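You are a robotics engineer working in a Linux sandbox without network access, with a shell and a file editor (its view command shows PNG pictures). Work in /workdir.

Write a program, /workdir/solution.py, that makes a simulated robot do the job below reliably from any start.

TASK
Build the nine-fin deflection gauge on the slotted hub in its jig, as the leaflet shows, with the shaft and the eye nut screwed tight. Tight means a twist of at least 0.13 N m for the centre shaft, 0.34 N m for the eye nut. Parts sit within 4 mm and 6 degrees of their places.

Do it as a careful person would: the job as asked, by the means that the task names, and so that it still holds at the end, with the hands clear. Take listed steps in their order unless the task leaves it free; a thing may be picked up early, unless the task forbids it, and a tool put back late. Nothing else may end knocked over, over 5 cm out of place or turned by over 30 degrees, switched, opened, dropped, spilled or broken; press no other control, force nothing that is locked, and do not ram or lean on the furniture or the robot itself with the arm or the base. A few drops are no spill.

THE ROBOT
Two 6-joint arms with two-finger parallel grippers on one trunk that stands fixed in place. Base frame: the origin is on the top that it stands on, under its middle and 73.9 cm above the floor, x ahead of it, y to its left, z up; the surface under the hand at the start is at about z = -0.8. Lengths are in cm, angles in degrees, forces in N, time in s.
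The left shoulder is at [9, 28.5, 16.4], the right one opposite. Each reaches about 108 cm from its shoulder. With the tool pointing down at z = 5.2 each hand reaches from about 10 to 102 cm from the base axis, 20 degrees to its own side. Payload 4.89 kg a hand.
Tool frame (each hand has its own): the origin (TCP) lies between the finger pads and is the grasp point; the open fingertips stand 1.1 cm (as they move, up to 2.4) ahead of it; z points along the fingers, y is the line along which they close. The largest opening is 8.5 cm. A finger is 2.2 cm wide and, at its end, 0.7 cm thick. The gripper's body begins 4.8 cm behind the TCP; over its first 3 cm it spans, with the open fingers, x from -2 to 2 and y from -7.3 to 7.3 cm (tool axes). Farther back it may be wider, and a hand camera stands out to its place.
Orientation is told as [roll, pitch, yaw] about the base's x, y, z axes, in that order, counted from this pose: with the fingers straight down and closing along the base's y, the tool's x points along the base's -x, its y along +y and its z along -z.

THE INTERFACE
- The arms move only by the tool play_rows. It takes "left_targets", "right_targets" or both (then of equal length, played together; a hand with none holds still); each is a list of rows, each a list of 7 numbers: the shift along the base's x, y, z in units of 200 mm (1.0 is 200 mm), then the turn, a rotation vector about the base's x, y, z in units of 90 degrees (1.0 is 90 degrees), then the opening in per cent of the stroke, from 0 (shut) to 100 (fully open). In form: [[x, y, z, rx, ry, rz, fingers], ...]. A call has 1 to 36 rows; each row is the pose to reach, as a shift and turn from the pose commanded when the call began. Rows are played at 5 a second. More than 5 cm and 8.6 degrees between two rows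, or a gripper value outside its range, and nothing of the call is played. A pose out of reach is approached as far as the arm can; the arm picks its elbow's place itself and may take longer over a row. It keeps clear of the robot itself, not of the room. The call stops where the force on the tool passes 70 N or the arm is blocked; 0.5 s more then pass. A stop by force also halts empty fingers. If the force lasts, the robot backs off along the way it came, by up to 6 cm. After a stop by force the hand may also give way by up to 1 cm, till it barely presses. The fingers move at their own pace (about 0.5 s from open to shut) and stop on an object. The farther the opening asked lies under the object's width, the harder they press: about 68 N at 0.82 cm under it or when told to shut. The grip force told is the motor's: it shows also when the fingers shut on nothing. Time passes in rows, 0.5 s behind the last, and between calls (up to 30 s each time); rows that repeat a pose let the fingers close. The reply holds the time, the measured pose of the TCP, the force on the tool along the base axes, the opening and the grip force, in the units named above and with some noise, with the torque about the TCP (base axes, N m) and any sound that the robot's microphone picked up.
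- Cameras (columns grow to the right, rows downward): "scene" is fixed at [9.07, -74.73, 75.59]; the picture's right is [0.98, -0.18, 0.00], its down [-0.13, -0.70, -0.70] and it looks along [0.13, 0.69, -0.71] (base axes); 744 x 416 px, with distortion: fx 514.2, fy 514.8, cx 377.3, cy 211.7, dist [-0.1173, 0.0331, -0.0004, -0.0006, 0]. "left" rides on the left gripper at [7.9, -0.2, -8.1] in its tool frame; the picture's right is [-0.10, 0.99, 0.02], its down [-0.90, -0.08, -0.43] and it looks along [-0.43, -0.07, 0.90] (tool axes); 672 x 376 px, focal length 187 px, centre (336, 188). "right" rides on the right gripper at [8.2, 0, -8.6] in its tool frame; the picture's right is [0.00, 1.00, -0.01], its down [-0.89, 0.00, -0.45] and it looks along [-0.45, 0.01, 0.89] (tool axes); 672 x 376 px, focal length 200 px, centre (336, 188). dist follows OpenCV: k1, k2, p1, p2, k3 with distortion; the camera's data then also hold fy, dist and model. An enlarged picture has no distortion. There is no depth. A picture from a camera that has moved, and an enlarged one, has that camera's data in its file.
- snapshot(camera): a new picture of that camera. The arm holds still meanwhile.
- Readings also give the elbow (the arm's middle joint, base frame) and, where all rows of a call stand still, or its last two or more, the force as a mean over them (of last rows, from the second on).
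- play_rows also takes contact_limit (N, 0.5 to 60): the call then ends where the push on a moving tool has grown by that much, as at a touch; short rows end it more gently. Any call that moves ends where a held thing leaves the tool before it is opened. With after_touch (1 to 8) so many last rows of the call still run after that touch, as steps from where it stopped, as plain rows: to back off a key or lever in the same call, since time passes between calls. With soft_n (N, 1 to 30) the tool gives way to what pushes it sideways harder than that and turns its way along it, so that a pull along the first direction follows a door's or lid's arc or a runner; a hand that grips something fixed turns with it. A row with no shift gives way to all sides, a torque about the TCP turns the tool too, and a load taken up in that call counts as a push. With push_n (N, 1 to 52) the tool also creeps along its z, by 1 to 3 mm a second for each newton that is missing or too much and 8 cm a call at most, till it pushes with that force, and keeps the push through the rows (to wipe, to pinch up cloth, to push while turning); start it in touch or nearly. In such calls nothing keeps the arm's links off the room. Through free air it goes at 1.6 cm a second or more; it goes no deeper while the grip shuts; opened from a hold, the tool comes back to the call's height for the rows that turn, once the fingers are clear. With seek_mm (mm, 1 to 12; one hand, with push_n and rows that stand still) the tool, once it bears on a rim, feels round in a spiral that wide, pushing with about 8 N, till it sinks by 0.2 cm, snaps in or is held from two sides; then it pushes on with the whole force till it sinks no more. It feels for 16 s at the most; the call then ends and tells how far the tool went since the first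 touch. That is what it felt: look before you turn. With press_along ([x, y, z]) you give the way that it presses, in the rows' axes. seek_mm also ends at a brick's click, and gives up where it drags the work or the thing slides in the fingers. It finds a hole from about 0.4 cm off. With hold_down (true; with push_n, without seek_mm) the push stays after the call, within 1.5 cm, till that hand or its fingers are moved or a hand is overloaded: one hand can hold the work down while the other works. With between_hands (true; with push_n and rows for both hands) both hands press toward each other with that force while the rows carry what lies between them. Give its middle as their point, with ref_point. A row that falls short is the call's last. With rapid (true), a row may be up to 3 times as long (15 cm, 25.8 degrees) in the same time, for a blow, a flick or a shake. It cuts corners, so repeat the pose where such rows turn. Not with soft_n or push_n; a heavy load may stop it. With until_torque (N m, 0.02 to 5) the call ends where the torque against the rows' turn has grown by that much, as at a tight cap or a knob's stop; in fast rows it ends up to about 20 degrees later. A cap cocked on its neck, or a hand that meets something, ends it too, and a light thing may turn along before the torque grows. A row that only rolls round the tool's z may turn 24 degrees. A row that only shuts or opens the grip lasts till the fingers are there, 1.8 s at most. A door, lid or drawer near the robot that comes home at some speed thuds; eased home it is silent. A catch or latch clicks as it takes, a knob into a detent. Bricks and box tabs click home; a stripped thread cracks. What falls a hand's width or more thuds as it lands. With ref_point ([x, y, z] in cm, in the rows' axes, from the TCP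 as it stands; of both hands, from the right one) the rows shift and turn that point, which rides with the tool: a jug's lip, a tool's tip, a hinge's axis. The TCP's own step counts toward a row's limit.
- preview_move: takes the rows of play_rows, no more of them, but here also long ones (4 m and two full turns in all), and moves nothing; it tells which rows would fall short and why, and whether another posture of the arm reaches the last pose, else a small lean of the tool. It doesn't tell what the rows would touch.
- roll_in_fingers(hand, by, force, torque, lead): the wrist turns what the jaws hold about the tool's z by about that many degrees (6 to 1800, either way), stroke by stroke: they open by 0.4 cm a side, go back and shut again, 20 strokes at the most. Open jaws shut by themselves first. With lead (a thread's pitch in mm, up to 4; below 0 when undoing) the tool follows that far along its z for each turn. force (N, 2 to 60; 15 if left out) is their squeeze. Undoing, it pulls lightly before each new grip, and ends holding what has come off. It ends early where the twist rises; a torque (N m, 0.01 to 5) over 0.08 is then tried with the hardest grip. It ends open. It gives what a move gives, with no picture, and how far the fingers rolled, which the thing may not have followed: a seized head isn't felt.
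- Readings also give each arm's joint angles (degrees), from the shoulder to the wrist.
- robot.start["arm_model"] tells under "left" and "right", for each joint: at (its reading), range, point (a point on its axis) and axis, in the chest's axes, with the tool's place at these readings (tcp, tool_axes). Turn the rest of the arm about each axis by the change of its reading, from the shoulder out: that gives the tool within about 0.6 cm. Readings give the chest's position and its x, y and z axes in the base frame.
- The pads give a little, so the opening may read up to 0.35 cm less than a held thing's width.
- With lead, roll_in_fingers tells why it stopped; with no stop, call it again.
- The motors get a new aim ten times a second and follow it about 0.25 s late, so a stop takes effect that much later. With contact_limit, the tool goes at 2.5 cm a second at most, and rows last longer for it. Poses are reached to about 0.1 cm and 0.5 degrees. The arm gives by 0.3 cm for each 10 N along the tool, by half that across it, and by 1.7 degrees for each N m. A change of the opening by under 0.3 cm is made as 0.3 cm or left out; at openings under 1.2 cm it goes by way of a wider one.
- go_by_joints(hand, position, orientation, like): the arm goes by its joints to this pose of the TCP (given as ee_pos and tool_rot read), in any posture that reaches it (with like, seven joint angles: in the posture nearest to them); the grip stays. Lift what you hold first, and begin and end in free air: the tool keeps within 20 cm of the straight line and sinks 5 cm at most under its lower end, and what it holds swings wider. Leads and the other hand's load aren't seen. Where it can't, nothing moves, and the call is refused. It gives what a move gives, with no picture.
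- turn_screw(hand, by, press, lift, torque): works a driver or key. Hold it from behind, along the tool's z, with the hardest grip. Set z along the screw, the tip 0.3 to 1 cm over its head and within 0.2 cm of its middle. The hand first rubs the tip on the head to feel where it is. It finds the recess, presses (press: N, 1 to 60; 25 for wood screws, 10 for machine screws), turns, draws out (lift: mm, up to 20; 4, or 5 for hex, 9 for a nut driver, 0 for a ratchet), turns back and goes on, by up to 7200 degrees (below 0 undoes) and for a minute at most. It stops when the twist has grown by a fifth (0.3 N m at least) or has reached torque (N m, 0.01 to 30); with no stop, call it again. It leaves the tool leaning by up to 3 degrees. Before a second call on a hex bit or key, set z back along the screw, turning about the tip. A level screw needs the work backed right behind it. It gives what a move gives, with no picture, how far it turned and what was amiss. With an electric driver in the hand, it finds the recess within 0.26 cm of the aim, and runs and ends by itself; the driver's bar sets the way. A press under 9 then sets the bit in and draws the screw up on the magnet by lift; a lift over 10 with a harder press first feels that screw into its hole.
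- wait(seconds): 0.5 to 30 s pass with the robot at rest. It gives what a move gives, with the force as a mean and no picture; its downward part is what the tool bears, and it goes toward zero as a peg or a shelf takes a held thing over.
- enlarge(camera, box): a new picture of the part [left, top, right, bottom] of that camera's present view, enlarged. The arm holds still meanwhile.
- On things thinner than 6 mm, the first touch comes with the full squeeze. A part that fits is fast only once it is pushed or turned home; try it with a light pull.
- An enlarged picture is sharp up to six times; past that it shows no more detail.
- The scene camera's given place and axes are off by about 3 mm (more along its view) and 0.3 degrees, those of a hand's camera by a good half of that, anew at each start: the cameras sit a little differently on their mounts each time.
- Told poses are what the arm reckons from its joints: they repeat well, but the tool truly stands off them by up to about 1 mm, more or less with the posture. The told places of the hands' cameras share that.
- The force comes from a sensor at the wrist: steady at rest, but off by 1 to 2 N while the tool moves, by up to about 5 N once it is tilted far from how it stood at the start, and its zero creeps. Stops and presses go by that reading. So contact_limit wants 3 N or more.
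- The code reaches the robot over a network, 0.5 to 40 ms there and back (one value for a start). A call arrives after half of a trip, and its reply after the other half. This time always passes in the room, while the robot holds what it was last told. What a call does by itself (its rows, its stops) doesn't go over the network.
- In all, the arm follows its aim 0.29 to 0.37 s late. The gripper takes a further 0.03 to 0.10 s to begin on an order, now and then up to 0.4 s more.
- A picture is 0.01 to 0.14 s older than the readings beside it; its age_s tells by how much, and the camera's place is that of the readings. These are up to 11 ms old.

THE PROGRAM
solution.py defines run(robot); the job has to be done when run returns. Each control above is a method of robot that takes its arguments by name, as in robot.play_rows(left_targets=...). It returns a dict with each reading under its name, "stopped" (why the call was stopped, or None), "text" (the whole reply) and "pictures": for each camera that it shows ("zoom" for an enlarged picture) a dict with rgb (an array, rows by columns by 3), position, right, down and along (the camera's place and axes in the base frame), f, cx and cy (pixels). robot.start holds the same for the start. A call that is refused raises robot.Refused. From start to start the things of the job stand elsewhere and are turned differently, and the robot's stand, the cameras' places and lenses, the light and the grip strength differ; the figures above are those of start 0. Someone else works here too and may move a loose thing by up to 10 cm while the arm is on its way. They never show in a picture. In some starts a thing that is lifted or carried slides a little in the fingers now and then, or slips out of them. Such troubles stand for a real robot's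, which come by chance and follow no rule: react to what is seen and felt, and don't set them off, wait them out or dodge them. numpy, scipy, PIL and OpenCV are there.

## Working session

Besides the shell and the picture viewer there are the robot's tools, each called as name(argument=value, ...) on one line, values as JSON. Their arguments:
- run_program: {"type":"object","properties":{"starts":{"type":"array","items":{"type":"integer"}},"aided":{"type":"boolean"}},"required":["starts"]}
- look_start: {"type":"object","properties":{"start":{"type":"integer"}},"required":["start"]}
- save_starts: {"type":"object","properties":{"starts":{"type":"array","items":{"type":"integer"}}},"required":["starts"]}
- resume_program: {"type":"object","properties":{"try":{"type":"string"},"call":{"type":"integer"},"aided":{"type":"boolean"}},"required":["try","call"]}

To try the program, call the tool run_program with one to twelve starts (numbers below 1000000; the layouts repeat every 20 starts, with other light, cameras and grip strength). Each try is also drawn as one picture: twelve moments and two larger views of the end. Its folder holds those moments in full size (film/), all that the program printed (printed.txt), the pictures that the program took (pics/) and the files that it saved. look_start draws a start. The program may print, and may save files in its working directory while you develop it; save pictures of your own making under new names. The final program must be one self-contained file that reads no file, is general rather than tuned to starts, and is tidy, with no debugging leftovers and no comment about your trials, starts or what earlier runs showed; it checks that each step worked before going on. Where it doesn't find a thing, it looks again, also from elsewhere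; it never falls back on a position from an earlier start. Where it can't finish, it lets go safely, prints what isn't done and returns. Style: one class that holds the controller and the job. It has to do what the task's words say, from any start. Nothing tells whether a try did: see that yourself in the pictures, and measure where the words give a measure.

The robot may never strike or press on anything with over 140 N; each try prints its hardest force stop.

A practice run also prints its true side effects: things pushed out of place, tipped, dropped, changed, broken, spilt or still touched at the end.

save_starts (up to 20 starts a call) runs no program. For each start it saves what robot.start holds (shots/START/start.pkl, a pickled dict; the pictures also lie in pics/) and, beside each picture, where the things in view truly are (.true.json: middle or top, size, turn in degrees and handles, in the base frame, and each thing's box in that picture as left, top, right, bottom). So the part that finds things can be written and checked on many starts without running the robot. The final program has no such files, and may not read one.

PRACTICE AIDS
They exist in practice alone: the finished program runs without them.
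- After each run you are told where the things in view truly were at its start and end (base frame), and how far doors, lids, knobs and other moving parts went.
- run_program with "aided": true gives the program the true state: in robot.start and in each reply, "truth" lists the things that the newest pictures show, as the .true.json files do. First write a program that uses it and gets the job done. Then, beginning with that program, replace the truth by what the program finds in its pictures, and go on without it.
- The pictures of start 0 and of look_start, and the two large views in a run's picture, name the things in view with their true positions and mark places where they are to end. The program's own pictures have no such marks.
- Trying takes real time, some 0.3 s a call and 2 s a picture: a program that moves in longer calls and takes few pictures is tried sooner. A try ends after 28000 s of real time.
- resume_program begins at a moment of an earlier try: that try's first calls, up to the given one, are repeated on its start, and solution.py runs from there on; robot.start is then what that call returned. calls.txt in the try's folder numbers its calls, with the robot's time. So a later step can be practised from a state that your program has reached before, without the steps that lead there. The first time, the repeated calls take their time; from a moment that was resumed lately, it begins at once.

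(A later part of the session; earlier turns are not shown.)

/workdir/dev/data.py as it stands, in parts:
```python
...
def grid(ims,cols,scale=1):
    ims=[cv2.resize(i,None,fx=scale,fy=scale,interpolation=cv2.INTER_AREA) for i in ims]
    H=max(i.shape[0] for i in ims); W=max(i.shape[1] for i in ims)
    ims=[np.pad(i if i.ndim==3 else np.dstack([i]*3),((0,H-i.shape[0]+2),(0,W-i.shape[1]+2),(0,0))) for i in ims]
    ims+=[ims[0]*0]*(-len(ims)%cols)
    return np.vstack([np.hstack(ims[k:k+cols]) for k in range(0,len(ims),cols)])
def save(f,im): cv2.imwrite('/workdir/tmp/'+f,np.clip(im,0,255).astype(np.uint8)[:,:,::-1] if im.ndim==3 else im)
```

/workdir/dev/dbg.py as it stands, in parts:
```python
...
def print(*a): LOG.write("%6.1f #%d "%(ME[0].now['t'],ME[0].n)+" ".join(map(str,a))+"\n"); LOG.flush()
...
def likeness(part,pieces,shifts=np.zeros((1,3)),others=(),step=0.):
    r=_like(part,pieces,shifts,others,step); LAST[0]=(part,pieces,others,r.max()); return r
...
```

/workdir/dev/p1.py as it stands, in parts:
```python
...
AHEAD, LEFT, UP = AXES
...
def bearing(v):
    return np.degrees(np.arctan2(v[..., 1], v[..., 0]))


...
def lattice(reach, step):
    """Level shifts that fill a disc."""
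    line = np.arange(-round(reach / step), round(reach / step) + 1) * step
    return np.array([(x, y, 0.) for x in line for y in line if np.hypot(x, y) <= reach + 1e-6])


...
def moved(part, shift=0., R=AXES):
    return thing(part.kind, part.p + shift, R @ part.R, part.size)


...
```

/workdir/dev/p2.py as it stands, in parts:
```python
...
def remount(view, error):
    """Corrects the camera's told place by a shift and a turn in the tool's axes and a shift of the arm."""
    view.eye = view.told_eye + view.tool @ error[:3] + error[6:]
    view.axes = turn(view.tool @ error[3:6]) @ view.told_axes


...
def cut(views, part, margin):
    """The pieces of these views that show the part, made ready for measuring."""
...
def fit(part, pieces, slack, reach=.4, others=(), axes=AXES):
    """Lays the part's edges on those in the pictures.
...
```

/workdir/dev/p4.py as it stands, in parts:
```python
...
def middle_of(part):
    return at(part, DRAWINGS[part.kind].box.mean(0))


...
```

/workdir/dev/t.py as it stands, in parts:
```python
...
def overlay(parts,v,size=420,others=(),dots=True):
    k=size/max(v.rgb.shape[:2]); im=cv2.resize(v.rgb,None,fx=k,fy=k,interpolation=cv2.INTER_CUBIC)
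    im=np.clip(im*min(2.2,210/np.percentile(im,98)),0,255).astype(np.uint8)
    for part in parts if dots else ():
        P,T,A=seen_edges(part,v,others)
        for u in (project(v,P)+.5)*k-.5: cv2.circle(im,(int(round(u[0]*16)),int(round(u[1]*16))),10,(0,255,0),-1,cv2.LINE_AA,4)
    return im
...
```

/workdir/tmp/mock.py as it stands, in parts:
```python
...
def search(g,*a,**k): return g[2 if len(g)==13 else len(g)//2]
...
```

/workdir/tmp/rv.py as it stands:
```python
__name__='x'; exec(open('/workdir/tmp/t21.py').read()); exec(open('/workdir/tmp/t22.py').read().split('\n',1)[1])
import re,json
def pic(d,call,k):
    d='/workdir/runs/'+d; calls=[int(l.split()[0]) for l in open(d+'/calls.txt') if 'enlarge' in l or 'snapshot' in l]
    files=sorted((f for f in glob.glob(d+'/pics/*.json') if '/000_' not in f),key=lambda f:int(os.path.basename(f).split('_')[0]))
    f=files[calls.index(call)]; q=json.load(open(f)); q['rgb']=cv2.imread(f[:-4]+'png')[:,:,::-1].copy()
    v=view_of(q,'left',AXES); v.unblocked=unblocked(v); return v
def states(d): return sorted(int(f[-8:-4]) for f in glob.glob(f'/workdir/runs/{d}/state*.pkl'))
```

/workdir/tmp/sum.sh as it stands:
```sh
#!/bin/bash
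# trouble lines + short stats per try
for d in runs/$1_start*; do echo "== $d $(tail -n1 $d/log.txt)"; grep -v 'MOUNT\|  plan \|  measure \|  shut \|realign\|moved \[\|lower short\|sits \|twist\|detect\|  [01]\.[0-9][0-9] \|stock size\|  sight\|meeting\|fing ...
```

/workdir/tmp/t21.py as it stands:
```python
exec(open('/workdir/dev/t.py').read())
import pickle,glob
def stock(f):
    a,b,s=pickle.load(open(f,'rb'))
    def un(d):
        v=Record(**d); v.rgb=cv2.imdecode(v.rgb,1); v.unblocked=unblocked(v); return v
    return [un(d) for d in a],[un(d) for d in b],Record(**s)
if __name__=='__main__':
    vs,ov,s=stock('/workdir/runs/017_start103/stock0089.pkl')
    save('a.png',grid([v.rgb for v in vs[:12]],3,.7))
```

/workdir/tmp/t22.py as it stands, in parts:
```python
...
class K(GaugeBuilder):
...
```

```bash
cd /workdir; tmp/sum.sh 024 170 30; head -70 runs/024_start301/log.txt | cut -c1-220
```

```text
== runs/024_start301 1214.6 #667 END cpu 72
 108.3 #97   fixtures [('jig', [36.3, -0.1, -0.0], -169), ('board', [52.5, 24.7, -0.0], 113)]
 438.0 #207   caught False [-0.8  0.7  0.1]
 448.9 #218   caught False [-0.7  0.1  0.2]
 461.0 #229   caught False [-0.7  0.8 -0.2]
 471.9 #240   caught False [-1.1  1.1 -0.2]
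 482.8 #251   caught False [-1.2  0.1 -0.3]
 493.7 #262   caught False [-0.1  0.3  0.3]
 504.7 #273   caught False [-1.4  0.5  0.4]
 515.7 #284   caught False [-0.7  0.7  0.3]
 526.6 #295   caught False [-0.2  0.8  0.1]
 537.5 #306   caught False [-0.7  0.9  0.7]
 539.4 #308    > play_rows ['stopped in row 1 (right hand): the held thing left the tool; the commanded pose is now the measured one']
 942.5 #517    > play_rows ['heard: thud', 'stopped in row 12 (left hand): the held thing left the tool; the commanded pose is now the measured one']
 942.5 #517 eye nut: it slipped out of the fingers
 963.6 #529    truth [('eye nut', [32.4, 11.6, 0.8], 101)]
1207.6 #665 The gauge is built, with the shaft and the eye nut tight.
   short: 0.15 -0.06 0.03 0.10 4.88 4.90 3.26 3.27 3.29 3.30 3.28 3.34 3.42 3.39 0.21 0.02 0.09 -0.02 0.38 0.38 0.72 0.71 -0.05 0.13 -0.07 0.20 -0.05 -0.08 0.15
== runs/024_start303 1420.5 #786 END cpu 84
 106.0 #97   fixtures [('jig', [40.5, -3.0, -0.1], -176), ('board', [36.5, -29.6, -0.1], 99)]
 528.3 #233   slowly 6
 543.3 #239   slowly 4
 732.2 #330 brass washer: it isn't where it seemed to be
 759.0 #341    truth [('brass washer', [52.0, -40.6, 0.0], 0)]
 814.6 #405 brass washer: it isn't where it seemed to be
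 841.3 #416    truth [('brass washer', [52.0, -40.6, 0.0], 0)]
 852.3 #419 brass washer: it isn't where it seemed to be
 878.8 #430    truth [('brass washer', [52.0, -40.6, 0.0], 0)]
 933.7 #493 brass washer: it isn't where it seemed to be
 952.8 #503    truth [('brass washer', [52.0, -40.6, 0.0], 0)]
 959.1 #505 brass washer: it isn't where it seemed to be
 978.8 #516    truth [('brass washer', [52.0, -40.6, 0.0], 0)]
 991.3 #520 brass washer: it isn't where it seemed to be
1018.6 #532    truth [('brass washer', [52.0, -40.6, 0.0], 0)]
1416.0 #785 The gauge is built, with the shaft and the eye nut tight.
   short: 0.20 -0.04 -0.01 0.03 0.08 0.09 0.07 0.03 0.02 -0.07 0.02 -0.15 0.06 -0.13 0.61 0.09 -0.15 0.24
== runs/024_start305 1068.9 #527 END cpu 59
 105.8 #97   fixtures [('jig', [28.5, -7.1, -0.1], -177), ('board', [45.6, 7.7, -0.1], 112)]
 788.1 #368   slowly 6
1064.5 #526 The gauge is built, with the shaft and the eye nut tight.
   short: 0.03 0.02 -0.06 -0.04 -0.05 -0.03 -0.15 -0.27 -0.09 -0.07 -0.06 -0.04 0.87 -0.16 -0.01 -0.10 -0.06 0.09
 108.3 #97 stock size [0.89 0.89 0.94] bench -0.03 hub at [36.35 -0.11  5.92] tilt 0.0 yaw -9 | off [ 0.05 -0.01  1.52] tilt 0 yaw -79.0 arm [0.02 0.02 0.  ]
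 108.3 #97  detect cap 1 -> 1
 108.3 #97     0.62 cap at [20.62 16.38  1.67] tilt 0.0 yaw 0 | off [ 0.12 -0.02 -0.13] tilt 0 yaw 119.0
 108.3 #97  detect collar 1 -> 1
 108.3 #97     0.86 collar at [ 18.49 -24.55   0.17] tilt 0.0 yaw 0 | off [ 0.09 -0.05 -0.13] tilt 0 yaw 39.0
 108.3 #97  detect washer 1 -> 1
 108.3 #97     0.78 washer at [25.42 -9.67 -0.05] tilt 0.0 yaw 0 | off [ 0.02 -0.07 -0.15] tilt 0 yaw -143.0
 108.3 #97  detect shaft 1 -> 1
 108.3 #97     0.37 shaft at [51.02 31.45  8.85] tilt 0.0 yaw -0 | off [ 0.02 -0.05 -0.05] tilt 0 yaw 86.0
 108.3 #97  detect fin 9 -> 9
 108.3 #97     0.68 fin at [ 32.11 -16.87   7.24] tilt 0.0 yaw -155 | off [ 0.01 -0.07 -0.16] tilt 0 yaw -155.0
 108.3 #97     0.64 fin at [ 35.38 -23.82   7.29] tilt 0.0 yaw -155 | off [ 0.08 -0.12 -0.11] tilt 0 yaw -155.0
 108.3 #97     0.61 fin at [ 33.74 -20.34   7.3 ] tilt 0.0 yaw -155 | off [ 0.04 -0.14 -0.1 ] tilt 0 yaw -155.0
 108.3 #97     0.60 fin at [ 37.03 -27.3    7.28] tilt 0.0 yaw -155 | off [ 0.03 -0.1  -0.12] tilt 0 yaw -155.0
 108.3 #97     0.58 fin at [ 45.09 -11.28   7.26] tilt 0.0 yaw -164 | off [ 0.09 -0.08 -0.14] tilt 0 yaw -164.0
 108.3 #97     0.56 fin at [ 47.13 -18.67   7.26] tilt 0.0 yaw -165 | off [ 0.03 -0.07 -0.14] tilt 0 yaw -164.0
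 108.3 #97     0.55 fin at [ 46.11 -14.97   7.24] tilt 0.0 yaw -164 | off [ 0.01 -0.07 -0.16] tilt 0 yaw -164.0
 108.3 #97     0.55 fin at [ 48.16 -22.36   7.3 ] tilt 0.0 yaw -165 | off [ 0.06 -0.06 -0.1 ] tilt 0 yaw -164.0
 108.3 #97     0.55 fin at [ 38.67 -30.77   7.34] tilt 0.0 yaw -155 | off [ 0.07 -0.07 -0.06] tilt 0 yaw -155.0
 108.3 #97  detect nut 1 -> 1
 108.3 #97     0.70 nut at [ 33.05 -40.09   0.76] tilt 101.5 yaw -121 | off [ 0.05 -0.09 -0.04] tilt 101 yaw -31.0
 108.3 #97   fixtures [('jig', [36.3, -0.1, -0.0], -169), ('board', [52.5, 24.7, -0.0], 113)]
 108.3 #97 MOUNT shaft 1 cpu 51
 108.3 #97   plan left cost 0.16 [ 4. 44. 15.  0.  0. -4.] cam -1.0
 141.6 #99   measure 0.48 shaft at [50.96 31.49  8.83] tilt 0.0 yaw -0 | off [-0.04 -0.01 -0.07] tilt 0 yaw 86.0
 141.6 #99   plan left cost 0.16 [ 4. 44. 15.  0.  0. -4.] cam -1.0
 146.9 #101   measure 0.47 shaft at [50.98 31.5   8.93] tilt 0.0 yaw -0 | off [-0.02  0.    0.03] tilt 0 yaw 86.0
 152.9 #104   shut 1.31 of 1.33 [0.4, 0.1, 0.6] 62.3
 158.2 #107   realign 0.77 hub at [36.34 -0.1   5.92] tilt 0.0 yaw -9 | off [ 0.04 -0.    1.52] tilt 0 yaw -79.0
 158.2 #107    moved [-0.01  0.   -0.  ] q [-39.  50.  25.  -0.   0. -10.] held shaft at [36.36 -0.11 19.1 ] tilt 0.1 yaw -49 | off [ 0.06 -0.01  0.  ] tilt 0 yaw 37.0
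 166.1 #112   lower short 0.15 push [-0.3 -0.2  1.7]
 176.5 #117   sits 0.49 shaft at [36.32 -0.22 15.15] tilt 0.8 yaw -109 | off [-0.08 -0.12  0.15] tilt 0 yaw -23.0
 176.5 #117    sits True [-0.02 -0.12  0.3 ]
 248.2 #120    > roll_in_fingers ['fingers rolled: 1160.0', 'strokes: 7']
 267.8 #121    > roll_in_fingers ['fingers rolled: 14.0', 'strokes: 2', 'stopped: the twist at the wrist rose to the torque asked for']
 276.3 #125   sits 0.55 shaft at [36.41 -0.18 14.82] tilt 0.4 yaw -109 | off [ 0.11 -0.18  0.32] tilt 0 yaw -113.0
 276.3 #125    sits True [ 0.07 -0.08  0.52]
 276.3 #125 MOUNT fin 2 cpu 53
 276.3 #125   plan right cost 0.23 [23. 48. 13.  0.  0. -7.] cam 1.0
 287.0 #129   measure 0.61 fin at [ 45.05 -11.2    7.29] tilt 0.0 yaw -164 | off [ 0.05  0.   -0.11] tilt 0 yaw -164.0
 287.0 #129   plan right cost 0.12 [23. 48. 13.  0.  0. -7.] cam 1.0
 292.9 #131   measure 0.68 fin at [ 45.05 -11.2    7.3 ] tilt 0.0 yaw -164 | off [ 0.05  0.   -0.1 ] tilt 0 yaw -164.0
 298.6 #134   shut 0.48 of 0.47 [-1.0, 0.5, 0.5] 59.4
 306.3 #137   realign 0.77 hub at [36.38 -0.09  5.92] tilt 0.0 yaw -7 | off [ 0.08 -0.09  1.52] tilt 0 yaw -77.0
 306.3 #137    moved [0.07 0.05 0.  ] q [35. 49. 21. -0. -0. 96.] held fin at [39.1  -3.3  15.98] tilt 0.1 yaw -49 | off [ 0.1  -0.   -0.02] tilt 0 yaw -49.0
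 315.1 #142   lower short -0.06 push [-0.7  0.1  0.7]
 324.3 #147   sits 0.63 fin at [39.31 -3.29 10.58] tilt 0.4 yaw -47 | off [ 0.11 -0.09 -0.22] tilt 0 yaw -47.0
 324.3 #147    sits True [ 0.06 -0.08 -0.2 ]
 324.3 #147 MOUNT fin 3 cpu 54
 324.3 #147   plan right cost 0.05 [22. 34. 13.  0.  0.  3.] cam 1.0
 328.2 #149   measure 0.70 fin at [ 32.06 -16.89   7.12] tilt 0.0 yaw -155 | off [-0.04 -0.09 -0.28] tilt 0 yaw -155.0
 328.2 #149   plan right cost 0.06 [22. 34. 12.  0.  0.  3.] cam 1.0
 333.9 #151   measure 0.72 fin at [ 32.11 -16.8    7.39] tilt 0.0 yaw -155 | off [ 0.01  0.   -0.01] tilt 0 yaw -155.0
 339.6 #154   shut 0.48 of 0.47 [-0.5, -0.4, 0.1] 59.5
 348.1 #157   realign 0.77 hub at [36.35 -0.05  5.92] tilt 0.0 yaw -7 | off [ 0.05 -0.05  1.52] tilt 0 yaw -77.0
 348.1 #157    moved [-0.02  0.03  0.  ] q [ 36.  52.  21.   1.   0. 137.] held fin at [40.65 -0.61 15.92] tilt 0.3 yaw -7 | off [ 0.05 -0.01  0.02] tilt 1 yaw -7.0
 356.7 #162   lower short 0.03 push [0.6 0.4 0.8]
 364.7 #166   sits 0.66 fin at [40.61 -0.62 10.42] tilt 0.2 yaw -8 | off [ 0.11 -0.02 -0.38] tilt 0 yaw -7.0
 364.7 #166    sits True [ 0.05 -0.02 -0.37]
 364.7 #166 MOUNT fin 4 cpu 55
 364.7 #166   plan right cost 0.14 [18. 47. 13.  0.  0. -2.] cam 1.0
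 370.8 #168   measure 0.69 fin at [ 46.08 -14.96   7.17] tilt 0.0 yaw -164 | off [-0.02 -0.06 -0.23] tilt 0 yaw -164.0
 370.8 #168   plan right cost 0.14 [18. 47. 13.  0.  0. -2.] cam 1.0
 376.7 #170   measure 0.70 fin at [ 46.11 -14.89   7.42] tilt 0.0 yaw -164 | off [0.01 0.01 0.02] tilt 0 yaw -164.0
 382.4 #173   shut 0.48 of 0.47 [-0.3, 0.7, 0.6] 60.5
 389.1 #176   realign 0.76 hub at [36.33 -0.12  5.92] tilt 0.0 yaw -8 | off [ 0.03 -0.12  1.52] tilt 0 yaw -77.0
 389.1 #176    moved [-0.03 -0.07  0.  ] q [35. 47. 21. -0.  0. 58.] held fin at [36.55 -4.21 15.94] tilt 0.0 yaw -88 | off [ 0.05 -0.01  0.04] tilt 0 yaw -87.0
 397.6 #181   lower short 0.10 push [-0.4  0.2  0.3]
 406.6 #186   sits 0.61 fin at [36.49 -4.34 10.78] tilt 0.1 yaw -88 | off [-0.01 -0.04 -0.02] tilt 0 yaw -87.0
 406.6 #186    sits True [-0.02  0.01 -0.01]
```

```bash
cd /workdir && sed -n 71,125p runs/024_start301/log.txt | cut -c1-220; grep -n -A32 'MOUNT nut' runs/024_start301/log.txt | cut -c1-200 | head -60
```

```text
 406.6 #186 MOUNT fin 5 cpu 56
 406.6 #186   plan right cost 0.06 [16. 33. 13.  0.  0. 10.] cam 1.0
 409.7 #188   measure 0.65 fin at [ 33.74 -20.37   7.2 ] tilt 0.0 yaw -155 | off [ 0.04 -0.17 -0.2 ] tilt 0 yaw -155.0
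 409.7 #188   plan right cost 0.07 [16. 33. 13.  0.  0. 10.] cam 1.0
 415.4 #190   measure 0.70 fin at [ 33.73 -20.32   7.43] tilt 0.6 yaw -155 | off [ 0.03 -0.12  0.03] tilt 0 yaw -155.0
 421.2 #193   shut 0.48 of 0.47 [-0.6, 1.0, -0.3] 60.0
 426.9 #196   realign 0.74 hub at [36.32 -0.1   5.92] tilt 0.0 yaw -8 | off [0.02 0.   1.52] tilt 0 yaw -77.0
 426.9 #196    moved [-0.    0.03  0.  ] q [38. 46. 21. -0.  0. 14.] held fin at [33.72 -3.45 15.96] tilt 0.3 yaw -128 | off [-0.18 -0.25  3.26] tilt 2 yaw -128.0
 432.1 #201   lower short 4.88 push [ 0.3 -0.3  0.5]
 438.0 #207   caught False [-0.8  0.7  0.1]
 442.9 #212   lower short 4.90 push [0.3 0.3 1.1]
 448.9 #218   caught False [-0.7  0.1  0.2]
 455.0 #223   lower short 3.26 push [0.6 0.3 1. ]
 461.0 #229   caught False [-0.7  0.8 -0.2]
 466.0 #234   lower short 3.27 push [0.6 0.  0.5]
 471.9 #240   caught False [-1.1  1.1 -0.2]
 476.9 #245   lower short 3.29 push [0.4 0.1 1.4]
 482.8 #251   caught False [-1.2  0.1 -0.3]
 487.8 #256   lower short 3.30 push [0.7 0.4 1.4]
 493.7 #262   caught False [-0.1  0.3  0.3]
 498.7 #267   lower short 3.28 push [ 0.4 -0.1  0.9]
 504.7 #273   caught False [-1.4  0.5  0.4]
 509.7 #278   lower short 3.34 push [0.  0.8 0.1]
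 515.7 #284   caught False [-0.7  0.7  0.3]
 520.6 #289   lower short 3.42 push [0.7 0.2 1.2]
 526.6 #295   caught False [-0.2  0.8  0.1]
 531.6 #300   lower short 3.39 push [1.2 0.9 0.7]
 537.5 #306   caught False [-0.7  0.9  0.7]
 539.4 #308    > play_rows ['stopped in row 1 (right hand): the held thing left the tool; the commanded pose is now the measured one']
 547.9 #312   sits 0.62 fin at [33.77 -3.47 10.56] tilt 0.1 yaw -128 | off [ 0.07 -0.07 -0.24] tilt 0 yaw -128.0
 547.9 #312    sits True [ 0.03  0.01 -0.23]
 547.9 #312 MOUNT fin 6 cpu 57
 547.9 #312   plan right cost 0.16 [13. 46. 13.  0.  0.  2.] cam 1.0
 550.4 #314   measure 0.66 fin at [ 47.11 -18.69   7.19] tilt 0.0 yaw -164 | off [ 0.01 -0.09 -0.21] tilt 0 yaw -164.0
 550.4 #314   plan right cost 0.17 [13. 46. 13.  0.  0.  3.] cam 1.0
 556.3 #316   measure 0.69 fin at [ 47.15 -18.59   7.53] tilt 0.0 yaw -164 | off [0.05 0.01 0.13] tilt 0 yaw -164.0
 561.9 #319   shut 0.48 of 0.47 [-0.5, -0.2, 0.4] 60.0
 569.8 #322   realign 0.80 hub at [36.34 -0.08  5.92] tilt 0.0 yaw -8 | off [0.04 0.02 1.52] tilt 0 yaw -77.0
 569.8 #322    moved [0.02 0.02 0.  ] q [  41.   54.   21.   -0.    0. -149.] held fin at [37.65  3.92 15.99] tilt 0.1 yaw 73 | off [0.05 0.02 0.19] tilt 0 yaw 73.0
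 578.5 #327   lower short 0.21 push [0.4 0.1 0.2]
 586.3 #331   sits 0.72 fin at [37.7   3.96 10.56] tilt 0.0 yaw 72 | off [ 0.1  -0.04 -0.24] tilt 0 yaw 72.0
 586.3 #331    sits True [ 0.08 -0.   -0.22]
 586.3 #331 MOUNT fin 7 cpu 58
 586.3 #331   plan right cost 0.09 [ 9. 32. 13.  0.  0. 16.] cam 1.0
 591.8 #333   measure 0.66 fin at [ 35.36 -23.83   7.18] tilt 0.0 yaw -155 | off [ 0.06 -0.13 -0.22] tilt 0 yaw -155.0
 591.8 #333   plan right cost 0.09 [ 9. 32. 13.  0.  0. 16.] cam 1.0
 597.5 #335   measure 0.73 fin at [ 35.38 -23.79   7.33] tilt 0.0 yaw -155 | off [ 0.08 -0.09 -0.07] tilt 0 yaw -155.0
 603.1 #338   shut 0.48 of 0.47 [-1.4, 0.3, 0.6] 59.8
 609.2 #341   realign 0.76 hub at [36.32 -0.06  5.92] tilt 0.0 yaw -8 | off [0.02 0.04 1.52] tilt 0 yaw -77.0
 609.2 #341    moved [-0.02  0.02  0.  ] q [ 41.  47.  21.   0.   0. -29.] held fin at [32.19 -1.01 15.92] tilt 0.2 yaw -167 | off [-0.01 -0.01  0.02] tilt 0 yaw -167.0
 617.9 #346   lower short 0.02 push [-0.4 -0.2  0.5]
 625.6 #350   sits 0.65 fin at [32.12 -0.98 10.57] tilt 0.3 yaw -168 | off [-0.08  0.02 -0.23] tilt 0 yaw -168.0
 625.6 #350    sits True [-0.06 -0.   -0.21]
 625.6 #350 MOUNT fin 8 cpu 59
 625.6 #350   plan right cost 0.15 [ 8. 45. 13.  0.  0.  7.] cam 1.0
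192: 890.4 #490 MOUNT nut 14 cpu 66
193- 890.4 #490   plan right cost 0.11 [-27.  23.   2.   0.   0. -94.] cam -1.0
194- 898.8 #494   measure 0.72 nut at [ 33.02 -40.08   0.84] tilt 101.8 yaw -121 | off [ 0.02 -0.08  0.04] tilt 101 yaw -31.0
195- 898.8 #494   plan right cost 0.11 [-27.  23.   2.   0.   0. -94.] cam -1.0
196- 903.6 #496   measure 0.73 nut at [ 33.06 -40.05   0.77] tilt 102.9 yaw -121 | off [ 0.06 -0.05 -0.03] tilt 101 yaw -31.0
197- 911.9 #502   lower short -0.05 push [0.4 0.1 0.5]
198- 914.4 #504   shut 4.13 of 4.09 [-1.3, 0.3, 0.0] 62.8
199- 915.8 #505   meeting [ 53.71  34.05  30.96 -52.59   9.01   6.64]
200- 924.3 #508   sight 0.57 nut at [23.93 11.57 29.57] tilt 49.6 yaw 64 | off [ 0.03 -0.03 -0.03] tilt 49 yaw 155.0
201- 928.0 #510   sight 0.53 nut at [23.92 11.52 29.58] tilt 49.4 yaw 64 | off [-0.08 -0.08 -0.02] tilt 49 yaw 155.0
202- 933.0 #513   shut 0.91 of 0.87 [-0.7, -0.4, 3.3] 62.7
203- 942.5 #517    > play_rows ['heard: thud', 'stopped in row 12 (left hand): the held thing left the tool; the commanded pose is now the measured one']
204- 942.5 #517 eye nut: it slipped out of the fingers
205: 945.0 #519 MOUNT nut 14 cpu 67
206- 963.6 #529    truth [('eye nut', [32.4, 11.6, 0.8], 101)]
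207- 963.6 #529 stock size [0.89 0.89 0.93] bench -0.03 hub at [36.35 -0.15  5.92] tilt 0.0 yaw -7 | off [ 0.05 -0.05  1.52] tilt 0 yaw -77.0 arm [0.02 0.02 0.  ]
208- 963.6 #529  detect nut 1 -> 1
209- 963.6 #529     0.58 nut at [32.46 11.56  0.75] tilt 101.5 yaw 108 | off [ 0.06 -0.04 -0.05] tilt 101 yaw 20.0
210- 963.6 #529   plan left cost 1.99 [-23.  35.   2.  -2. -10. 102.] cam -0.9
211- 974.1 #533   measure 0.60 nut at [32.51 11.51  0.67] tilt 103.7 yaw 108 | off [ 0.11 -0.09 -0.13] tilt 101 yaw 20.0
212- 974.1 #533   plan left cost 2.03 [-23.  35.   2.  -2. -10. 101.] cam -0.9
213- 982.3 #536   measure 0.60 nut at [32.51 11.53  0.77] tilt 103.2 yaw 109 | off [ 0.11 -0.07 -0.03] tilt 101 yaw 20.0
214- 990.7 #542   lower short -0.08 push [-0.1 -0.1  0.7]
215- 993.1 #544   shut 4.24 of 4.09 [0.7, 0.3, 1.1] 62.6
216- 994.6 #545   meeting [-53.61  36.25  30.74 -43.77  -7.94 -37.22]
217-1002.7 #548   sight 0.44 nut at [ 24.13 -11.35  29.45] tilt 49.4 yaw -70 | off [ 0.03  0.05 -0.05] tilt 48 yaw -164.0
218-1006.2 #550   sight 0.53 nut at [ 24.08 -11.4   29.45] tilt 49.0 yaw -71 | off [-0.02 -0.   -0.05] tilt 48 yaw -164.0
219-1011.2 #553   shut 0.96 of 0.87 [-0.8, 1.2, 1.2] 62.4
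220-1022.3 #558   realign 0.60 cap at [36.38 -0.12 17.81] tilt 0.0 yaw -7 | off [ 0.08 -0.02 -0.19] tilt 0 yaw 112.0
221-1022.3 #558    moved [ 0.03  0.03 -0.  ] q [38. 49. 30. -0.  0. 74.] held nut at [36.33 -0.17 28.54] tilt 0.5 yaw 113 | off [ 0.03  0.03 -0.06] tilt 1 yaw -68.0
222-1030.3 #563   lower short 0.15 push [-0.5  0.9  1.5]
223-1048.7 #571   sits 0.60 nut at [36.4  -0.14 24.42] tilt 0.3 yaw 53 | off [ 0.1  -0.04 -0.08] tilt 0 yaw -127.0
224-1048.7 #571    sits True [ 0.02 -0.02  0.13]
225-1058.9 #575   shut 0.96 of 0.87 [-3.9, 1.8, 0.2] 63.1
226-1074.0 #583   shut 0.96 of 0.87 [-3.5, -0.4, 0.3] 62.8
227-1091.4 #592   shut 0.96 of 0.87 [-1.6, 1.0, 0.4] 62.7
228-1109.0 #601   shut 0.96 of 0.87 [-2.5, -0.8, 0.2] 62.7
229-1126.7 #610   shut 0.96 of 0.87 [-1.7, 0.4, 0.7] 63.0
230-1144.9 #619   shut 0.96 of 0.87 [-1.6, 0.1, -0.1] 62.9
231-1162.3 #628   shut 0.96 of 0.87 [-0.7, 1.5, 0.5] 62.6
232-1170.5 #632    > play_rows ['stopped in row 5 (right hand): the torque grew by the amount asked; the commanded pose is now the measured one']
233-1172.3 #634   twist 0.17 spin -91 z 25.67 [-2.7, 3.7, 0.1]
234-1174.2 #636   twist 0.28 spin -92 z 25.67 [-4.4, 3.5, 0.4]
235-1176.0 #638   twist 0.21 spin -94 z 25.67 [-3.6, 3.2, 0.1]
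236-1177.9 #640   twist 0.26 spin -95 z 25.67 [-4.6, 3.2, 0.3]
237-1179.7 #642   twist 0.27 spin -96 z 25.67 [-4.4, 3.1, 0.2]
```

```bash
cd /workdir && head -22 runs/024_start303/log.txt | cut -c1-200; grep -n -A75 -m1 'MOUNT washer' runs/024_start303/log.txt | cut -c1-200 | grep -v 'stock size'
```

```text
 106.0 #97 stock size [1.   1.   0.98] bench -0.06 hub at [40.73 -2.98  6.2 ] tilt 0.0 yaw -16 | off [ 0.03 -0.08  1.6 ] tilt 0 yaw -86.0 arm [-0.02 -0.   -0.  ]
 106.0 #97  detect cap 1 -> 1
 106.0 #97     0.70 cap at [30.74 22.92  1.79] tilt 0.0 yaw 0 | off [ 0.04 -0.08 -0.01] tilt 0 yaw 46.0
 106.0 #97  detect collar 1 -> 1
 106.0 #97     0.87 collar at [ 22.39 -37.3    0.26] tilt 0.0 yaw 0 | off [ 0.09 -0.1   0.06] tilt 0 yaw 75.0
 106.0 #97  detect washer 1 -> 1
 106.0 #97     0.55 washer at [ 22.3  -37.07   1.31] tilt 0.0 yaw 0 | off [-29.7    3.53   1.31] tilt 0 yaw -122.0
 106.0 #97  detect shaft 1 -> 1
 106.0 #97     0.55 shaft at [ 35.02 -20.39   9.54] tilt 0.0 yaw -0 | off [ 0.02 -0.09  0.14] tilt 0 yaw -26.0
 106.0 #97  detect fin 9 -> 9
 106.0 #97     0.68 fin at [44.14 19.35  7.79] tilt 0.0 yaw 137 | off [ 0.04 -0.05  0.09] tilt 0 yaw 137.0
 106.0 #97     0.64 fin at [ 49.91 -24.73   7.96] tilt 0.0 yaw -176 | off [-0.09 -0.03  0.26] tilt 0 yaw -176.0
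 106.0 #97     0.61 fin at [ 49.3  -16.17   7.89] tilt 0.0 yaw -175 | off [-0.    0.03  0.19] tilt 0 yaw -176.0
 106.0 #97     0.61 fin at [ 49.59 -20.45   7.94] tilt 0.0 yaw -175 | off [-0.01 -0.05  0.24] tilt 0 yaw -176.0
 106.0 #97     0.60 fin at [ 50.25 -29.02   7.94] tilt 0.0 yaw -176 | off [-0.05 -0.02  0.24] tilt 0 yaw -176.0
 106.0 #97     0.54 fin at [47.06 22.51  7.78] tilt 0.0 yaw 138 | off [ 0.06 -0.09  0.08] tilt 0 yaw 137.0
 106.0 #97     0.50 fin at [49.99 25.67  7.8 ] tilt 0.0 yaw 138 | off [ 0.09 -0.03  0.1 ] tilt 0 yaw 137.0
 106.0 #97     0.48 fin at [52.91 28.82  7.82] tilt 0.0 yaw 138 | off [ 0.11 -0.08  0.12] tilt 0 yaw 137.0
 106.0 #97     0.46 fin at [55.84 31.98  7.82] tilt 0.0 yaw 138 | off [ 0.04 -0.02  0.12] tilt 0 yaw 137.0
 106.0 #97  detect nut 1 -> 1
 106.0 #97     0.67 nut at [ 33.17 -11.54   0.85] tilt 101.5 yaw 87 | off [ 0.07 -0.14  0.05] tilt 102 yaw 177.0
 106.0 #97   fixtures [('jig', [40.5, -3.0, -0.1], -176), ('board', [36.5, -29.6, -0.1], 99)]
148: 727.9 #328 MOUNT washer 12 cpu 53
149- 727.9 #328   plan left cost 0.52 [-69.  80.   3.   0.   0.  -1.] cam -0.3
150- 732.2 #330   measure 0.38 washer at [ 21.77 -37.59   1.36] tilt 0.0 yaw 0 | off [-30.23   3.01   1.36] tilt 0 yaw -122.0
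151- 732.2 #330 brass washer: it isn't where it seemed to be
152- 733.9 #331 MOUNT washer 12 cpu 54
153- 759.0 #341    truth [('brass washer', [52.0, -40.6, 0.0], 0)]
155- 759.0 #341  detect washer 1 -> 0
157- 794.2 #399  detect washer 1 -> 1
158- 794.2 #399     0.47 washer at [ 22.14 -36.62   2.71] tilt 0.0 yaw 0 | off [-29.86   3.98   2.71] tilt 0 yaw -122.0
159- 794.2 #399   plan left cost 0.62 [-69.  79.   5.   0.   0.   9.] cam -0.5
160- 808.6 #403   measure 0.75 washer at [ 23.13 -37.63   3.49] tilt 0.0 yaw 0 | off [-28.87   2.97   3.49] tilt 0 yaw -122.0
161- 808.6 #403   plan left cost 0.53 [-68.  80.   6.   0.   0.  -2.] cam -0.3
162- 814.6 #405   measure 0.37 washer at [ 23.16 -37.64   3.59] tilt 0.0 yaw 0 | off [-28.84   2.96   3.59] tilt 0 yaw -122.0
163- 814.6 #405 brass washer: it isn't where it seemed to be
164- 816.2 #406 MOUNT washer 12 cpu 60
165- 841.3 #416    truth [('brass washer', [52.0, -40.6, 0.0], 0)]
167- 841.3 #416  detect washer 1 -> 1
168- 841.3 #416     0.59 washer at [ 22.45 -37.44   1.33] tilt 0.0 yaw 0 | off [-29.55   3.16   1.33] tilt 0 yaw -122.0
169- 841.3 #416   plan left cost 0.63 [-69.  80.   3.   0.   0.  -1.] cam -0.3
170- 852.3 #419   measure 0.37 washer at [ 21.77 -37.61   1.35] tilt 0.0 yaw 0 | off [-30.23   2.99   1.35] tilt 0 yaw -122.0
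171- 852.3 #419 brass washer: it isn't where it seemed to be
172- 853.8 #420 MOUNT washer 12 cpu 61
173- 878.8 #430    truth [('brass washer', [52.0, -40.6, 0.0], 0)]
175- 878.8 #430  detect washer 1 -> 0
177- 914.1 #488  detect washer 1 -> 1
178- 914.1 #488     0.48 washer at [ 22.18 -36.59   2.76] tilt 0.0 yaw 0 | off [-29.82   4.01   2.76] tilt 0 yaw -122.0
179- 914.1 #488   plan left cost 0.96 [-69.  79.   5.   0.   0. -61.] cam 0.6
180- 927.7 #491   measure 0.74 washer at [ 21.35 -37.27   3.46] tilt 0.0 yaw 0 | off [-30.65   3.33   3.46] tilt 0 yaw -122.0
181- 927.7 #491   plan left cost 0.87 [-69.  80.   6.   0.   0. -71.] cam 0.8
182- 933.7 #493   measure 0.31 washer at [ 21.18 -37.22   3.62] tilt 0.0 yaw 0 | off [-30.82   3.38   3.62] tilt 0 yaw -122.0
183- 933.7 #493 brass washer: it isn't where it seemed to be
184- 935.2 #494 MOUNT washer 12 cpu 68
185- 952.8 #503    truth [('brass washer', [52.0, -40.6, 0.0], 0)]
187- 952.8 #503  detect washer 1 -> 1
188- 952.8 #503     0.62 washer at [ 22.18 -37.36   2.71] tilt 0.0 yaw 0 | off [-29.82   3.24   2.71] tilt 0 yaw -122.0
189- 952.8 #503   plan right cost 1.01 [ -9.  21.   5.  13. -15.  47.] cam -0.7
190- 959.1 #505   measure 0.44 washer at [ 21.84 -37.12   2.77] tilt 0.0 yaw 0 | off [-30.16   3.48   2.77] tilt 0 yaw -122.0
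191- 959.1 #505 brass washer: it isn't where it seemed to be
192- 960.8 #506 MOUNT washer 12 cpu 70
193- 978.8 #516    truth [('brass washer', [52.0, -40.6, 0.0], 0)]
195- 978.8 #516  detect washer 1 -> 1
196- 978.8 #516     0.57 washer at [ 22.44 -37.16   1.33] tilt 0.0 yaw 0 | off [-29.56   3.44   1.33] tilt 0 yaw -122.0
197- 978.8 #516   plan left cost 0.63 [-69.  80.   3.   0.   0.  -1.] cam -0.3
198- 991.3 #520   measure 0.44 washer at [ 22.75 -37.48   1.47] tilt 0.0 yaw 0 | off [-29.25   3.12   1.47] tilt 0 yaw -122.0
199- 991.3 #520 brass washer: it isn't where it seemed to be
200- 992.8 #521 MOUNT washer 12 cpu 72
201-1018.6 #532    truth [('brass washer', [52.0, -40.6, 0.0], 0)]
203-1018.6 #532  detect washer 1 -> 0
205-1053.9 #590  detect washer 1 -> 1
206-1053.9 #590     0.46 washer at [ 52.05 -40.51   0.13] tilt 0.0 yaw 0 | off [0.05 0.09 0.13] tilt 0 yaw -122.0
207-1053.9 #590   plan right cost 0.16 [-15.  44.   2.   0.   0.  -5.] cam -0.9
208-1063.7 #593   measure 0.62 washer at [ 52.04 -40.6   -0.13] tilt 0.0 yaw 0 | off [ 0.04  0.   -0.13] tilt 0 yaw -122.0
209-1063.7 #593   plan right cost 0.16 [-15.  44.   2.   0.   0.  -5.] cam -0.9
210-1071.3 #595   measure 0.64 washer at [ 52.06 -40.59  -0.08] tilt 0.0 yaw 0 | off [ 0.06  0.01 -0.08] tilt 0 yaw -122.0
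211-1078.1 #601   lower short -0.15 push [ 0.  -0.8  0.3]
212-1080.6 #603   shut 3.40 of 3.46 [0.0, 0.0, -0.3] 31.9
213-1087.0 #606   realign 0.54 cap at [40.8  -3.03 18.91] tilt 0.0 yaw -15 | off [ 0.   -0.03 -0.09] tilt 0 yaw 30.0
214-1087.0 #606    moved [ 0.01  0.02 -0.  ] q [34. 50. 28. -0. -0. 11.] held washer at [40.8  -3.03 25.52] tilt 0.3 yaw 64 | off [-0.    0.07 -0.08] tilt 0 yaw -57.0
215-1095.1 #611   lower short 0.06 push [0.2 0.1 0.4]
216-1102.4 #615   sits 0.68 washer at [40.68 -3.05 20.98] tilt 0.3 yaw 65 | off [-0.02 -0.05 -0.32] tilt 0 yaw -57.0
217-1102.4 #615    sits True [-0.12 -0.02 -0.21]
218-1102.4 #615 MOUNT collar 13 cpu 79
219-1102.4 #615   plan left cost 0.63 [-69.  80.   2.   0.   0.  -1.] cam -0.3
220-1117.0 #620   measure 0.81 collar at [ 22.22 -37.24  -0.06] tilt 0.0 yaw 0 | off [-0.08 -0.04 -0.26] tilt 0 yaw 75.0
221-1117.0 #620   plan left cost 0.53 [-69.  80.   2.   0.   0.  -1.] cam -0.3
222-1124.4 #622   measure 0.82 collar at [ 22.3  -37.3    0.19] tilt 0.0 yaw 0 | off [ 0.   -0.1  -0.01] tilt 0 yaw 75.0
223-1131.6 #628   lower short -0.13 push [ 0.  -0.6  0.5]
```

```bash
cd /workdir && cat dev/data.py | head -40; cat > tmp/t40.py <<'E'
exec(open('/workdir/tmp/rv.py').read())
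ims=[pic('023_start301',c,None).rgb for c in (214,216,218,221,223,225)]
save('a.png',grid(ims,2))
E
OMP_NUM_THREADS=1 python tmp/t40.py
```

```text
import pickle,json,cv2,numpy as np,glob
def views(n,kinds=None,run='012'):
    d=sorted(glob.glob(f'/workdir/runs/{run}_start{n}'))[-1]
    out=[]
    with open(d+'/views.pkl','rb') as F:
        while True:
            try: q=pickle.load(F)
            except EOFError: break
            if kinds and q['tag'][0] not in kinds: continue
            q['rgb']=cv2.imdecode(q['rgb'],1)
            for k in('position','right','down','along'): q[k]=np.array(q[k],float)
            out.append(q)
    return out
def truth(n,run='012'):
    d=sorted(glob.glob(f'/workdir/runs/{run}_start{n}'))[-1]
    return json.load(open(d+'/truth.json'))
def grid(ims,cols,scale=1):
    ims=[cv2.resize(i,None,fx=scale,fy=scale,interpolation=cv2.INTER_AREA) for i in ims]
    H=max(i.shape[0] for i in ims); W=max(i.shape[1] for i in ims)
    ims=[np.pad(i if i.ndim==3 else np.dstack([i]*3),((0,H-i.shape[0]+2),(0,W-i.shape[1]+2),(0,0))) for i in ims]
    ims+=[ims[0]*0]*(-len(ims)%cols)
    return np.vstack([np.hstack(ims[k:k+cols]) for k in range(0,len(ims),cols)])
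def save(f,im): cv2.imwrite('/workdir/tmp/'+f,np.clip(im,0,255).astype(np.uint8)[:,:,::-1] if im.ndim==3 else im)
```

View /workdir/tmp/a.png

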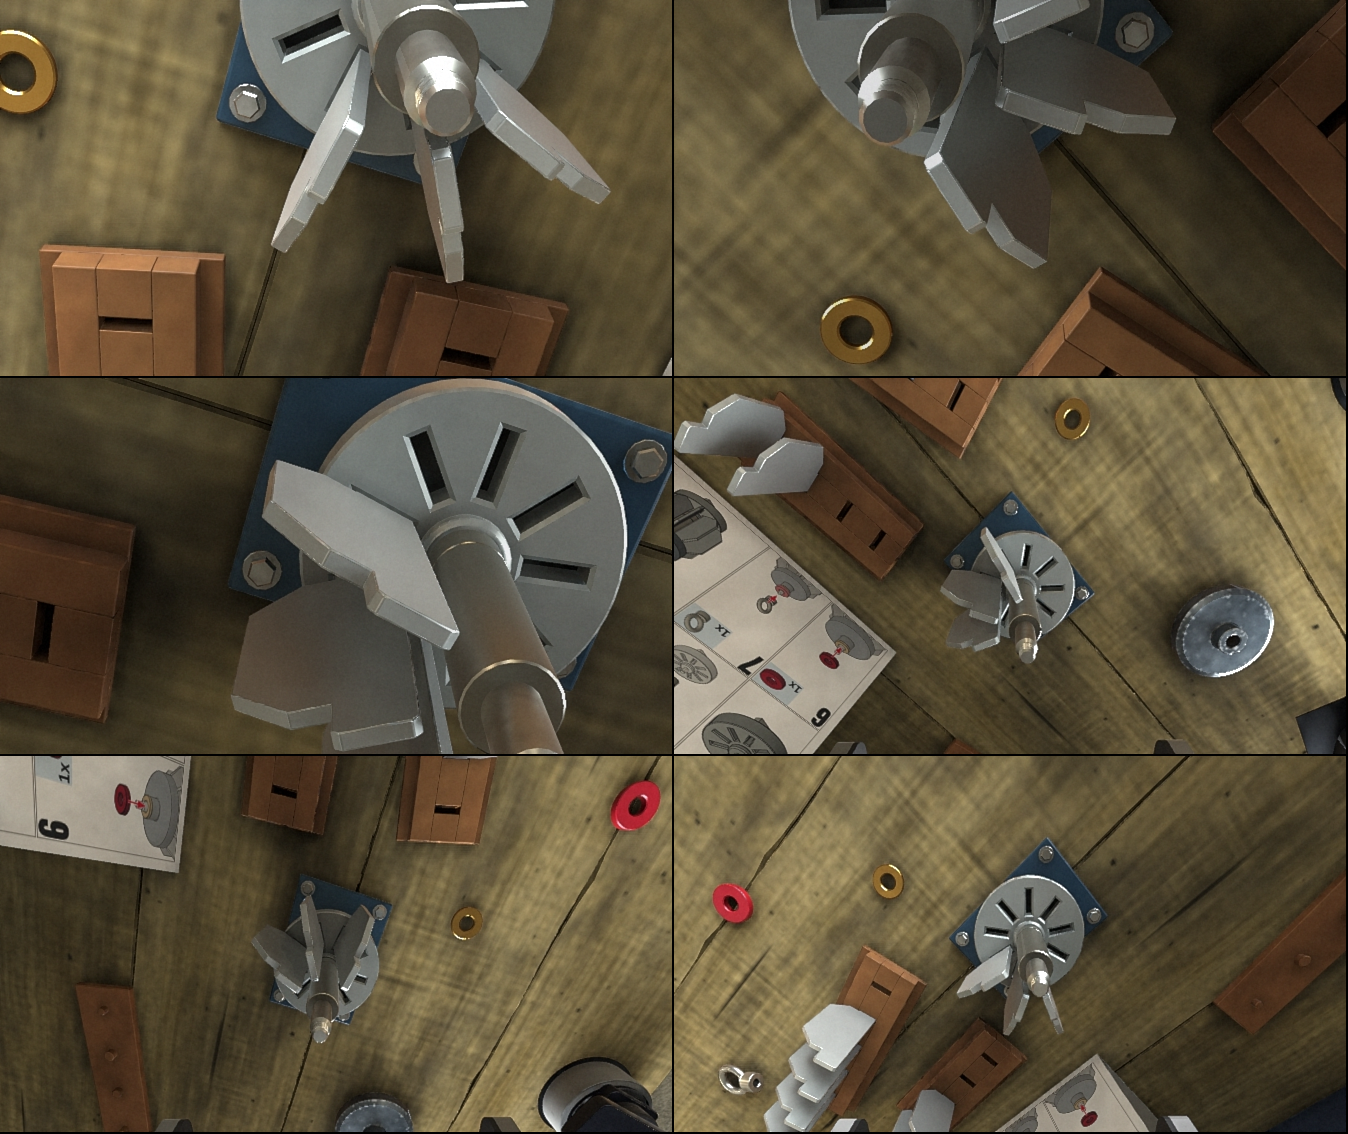

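```bash
cd /workdir && cat > tmp/t40.py <<'E'
exec(open('/workdir/tmp/rv.py').read())
d='024_start301'; print(states(d))
k=K(d,186); seat=k.built[-1]; others=k.built[:-1]; print(k.error)
import json
def pic2(d,c,hand):
    v=pic(d,c,None); cam=k.camera[hand]; v.tool=v.told_axes@cam.axes.T; v.hand=hand; remount(v,k.error[hand]); return v
views=[];ims=[]
for c in (214,216,218):
    views.append(pic2('023_start301',c,'right'))
    guesses = [moved(seat, z * UP) for z in np.arange(-.4, 2.1, .2)]
    pieces = cut(views, seat, .5)
    seen = fit(search(guesses, pieces, lattice(.16, .08), .08, others), pieces, [.1, .1, .3, 1, 1, 3], .2, others)
    print(middle_of(seen)-middle_of(seat),likeness(seen,pieces,others=others),bearing(seen.R[:,0]),bearing(seat.R[:,0]))
    ims.append(overlay([seen],views[-1],672,others))
for c in (150,158,170,180,190,199): ims.append(overlay(k.built[:4],pic2('023_start301',c,'left' if c<160 else 'right'),672))
save('a.png',grid(ims,3,.75))
E
OMP_NUM_THREADS=1 python tmp/t40.py
```

```text
[97, 125, 147, 166, 186, 312, 331, 350, 370, 389, 414, 437, 464, 490, 519]
{'left': array([ 0.228, -0.028, -0.159, -0.115,  0.009, -0.009,  0.024,  0.024,  0.002]), 'right': array([ 0.036,  0.081, -0.033,  0.093, -0.036, -0.011, -0.024, -0.024, -0.002])}
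[-0.199  0.013 -0.46 ] [0.237] -87.0703581270495 -87.5391647124277
[-0.142  0.     1.551] [0.113] -87.63351789498066 -87.5391647124277
[-0.231  0.035 -0.042] [0.276] -87.22946993360422 -87.5391647124277
```

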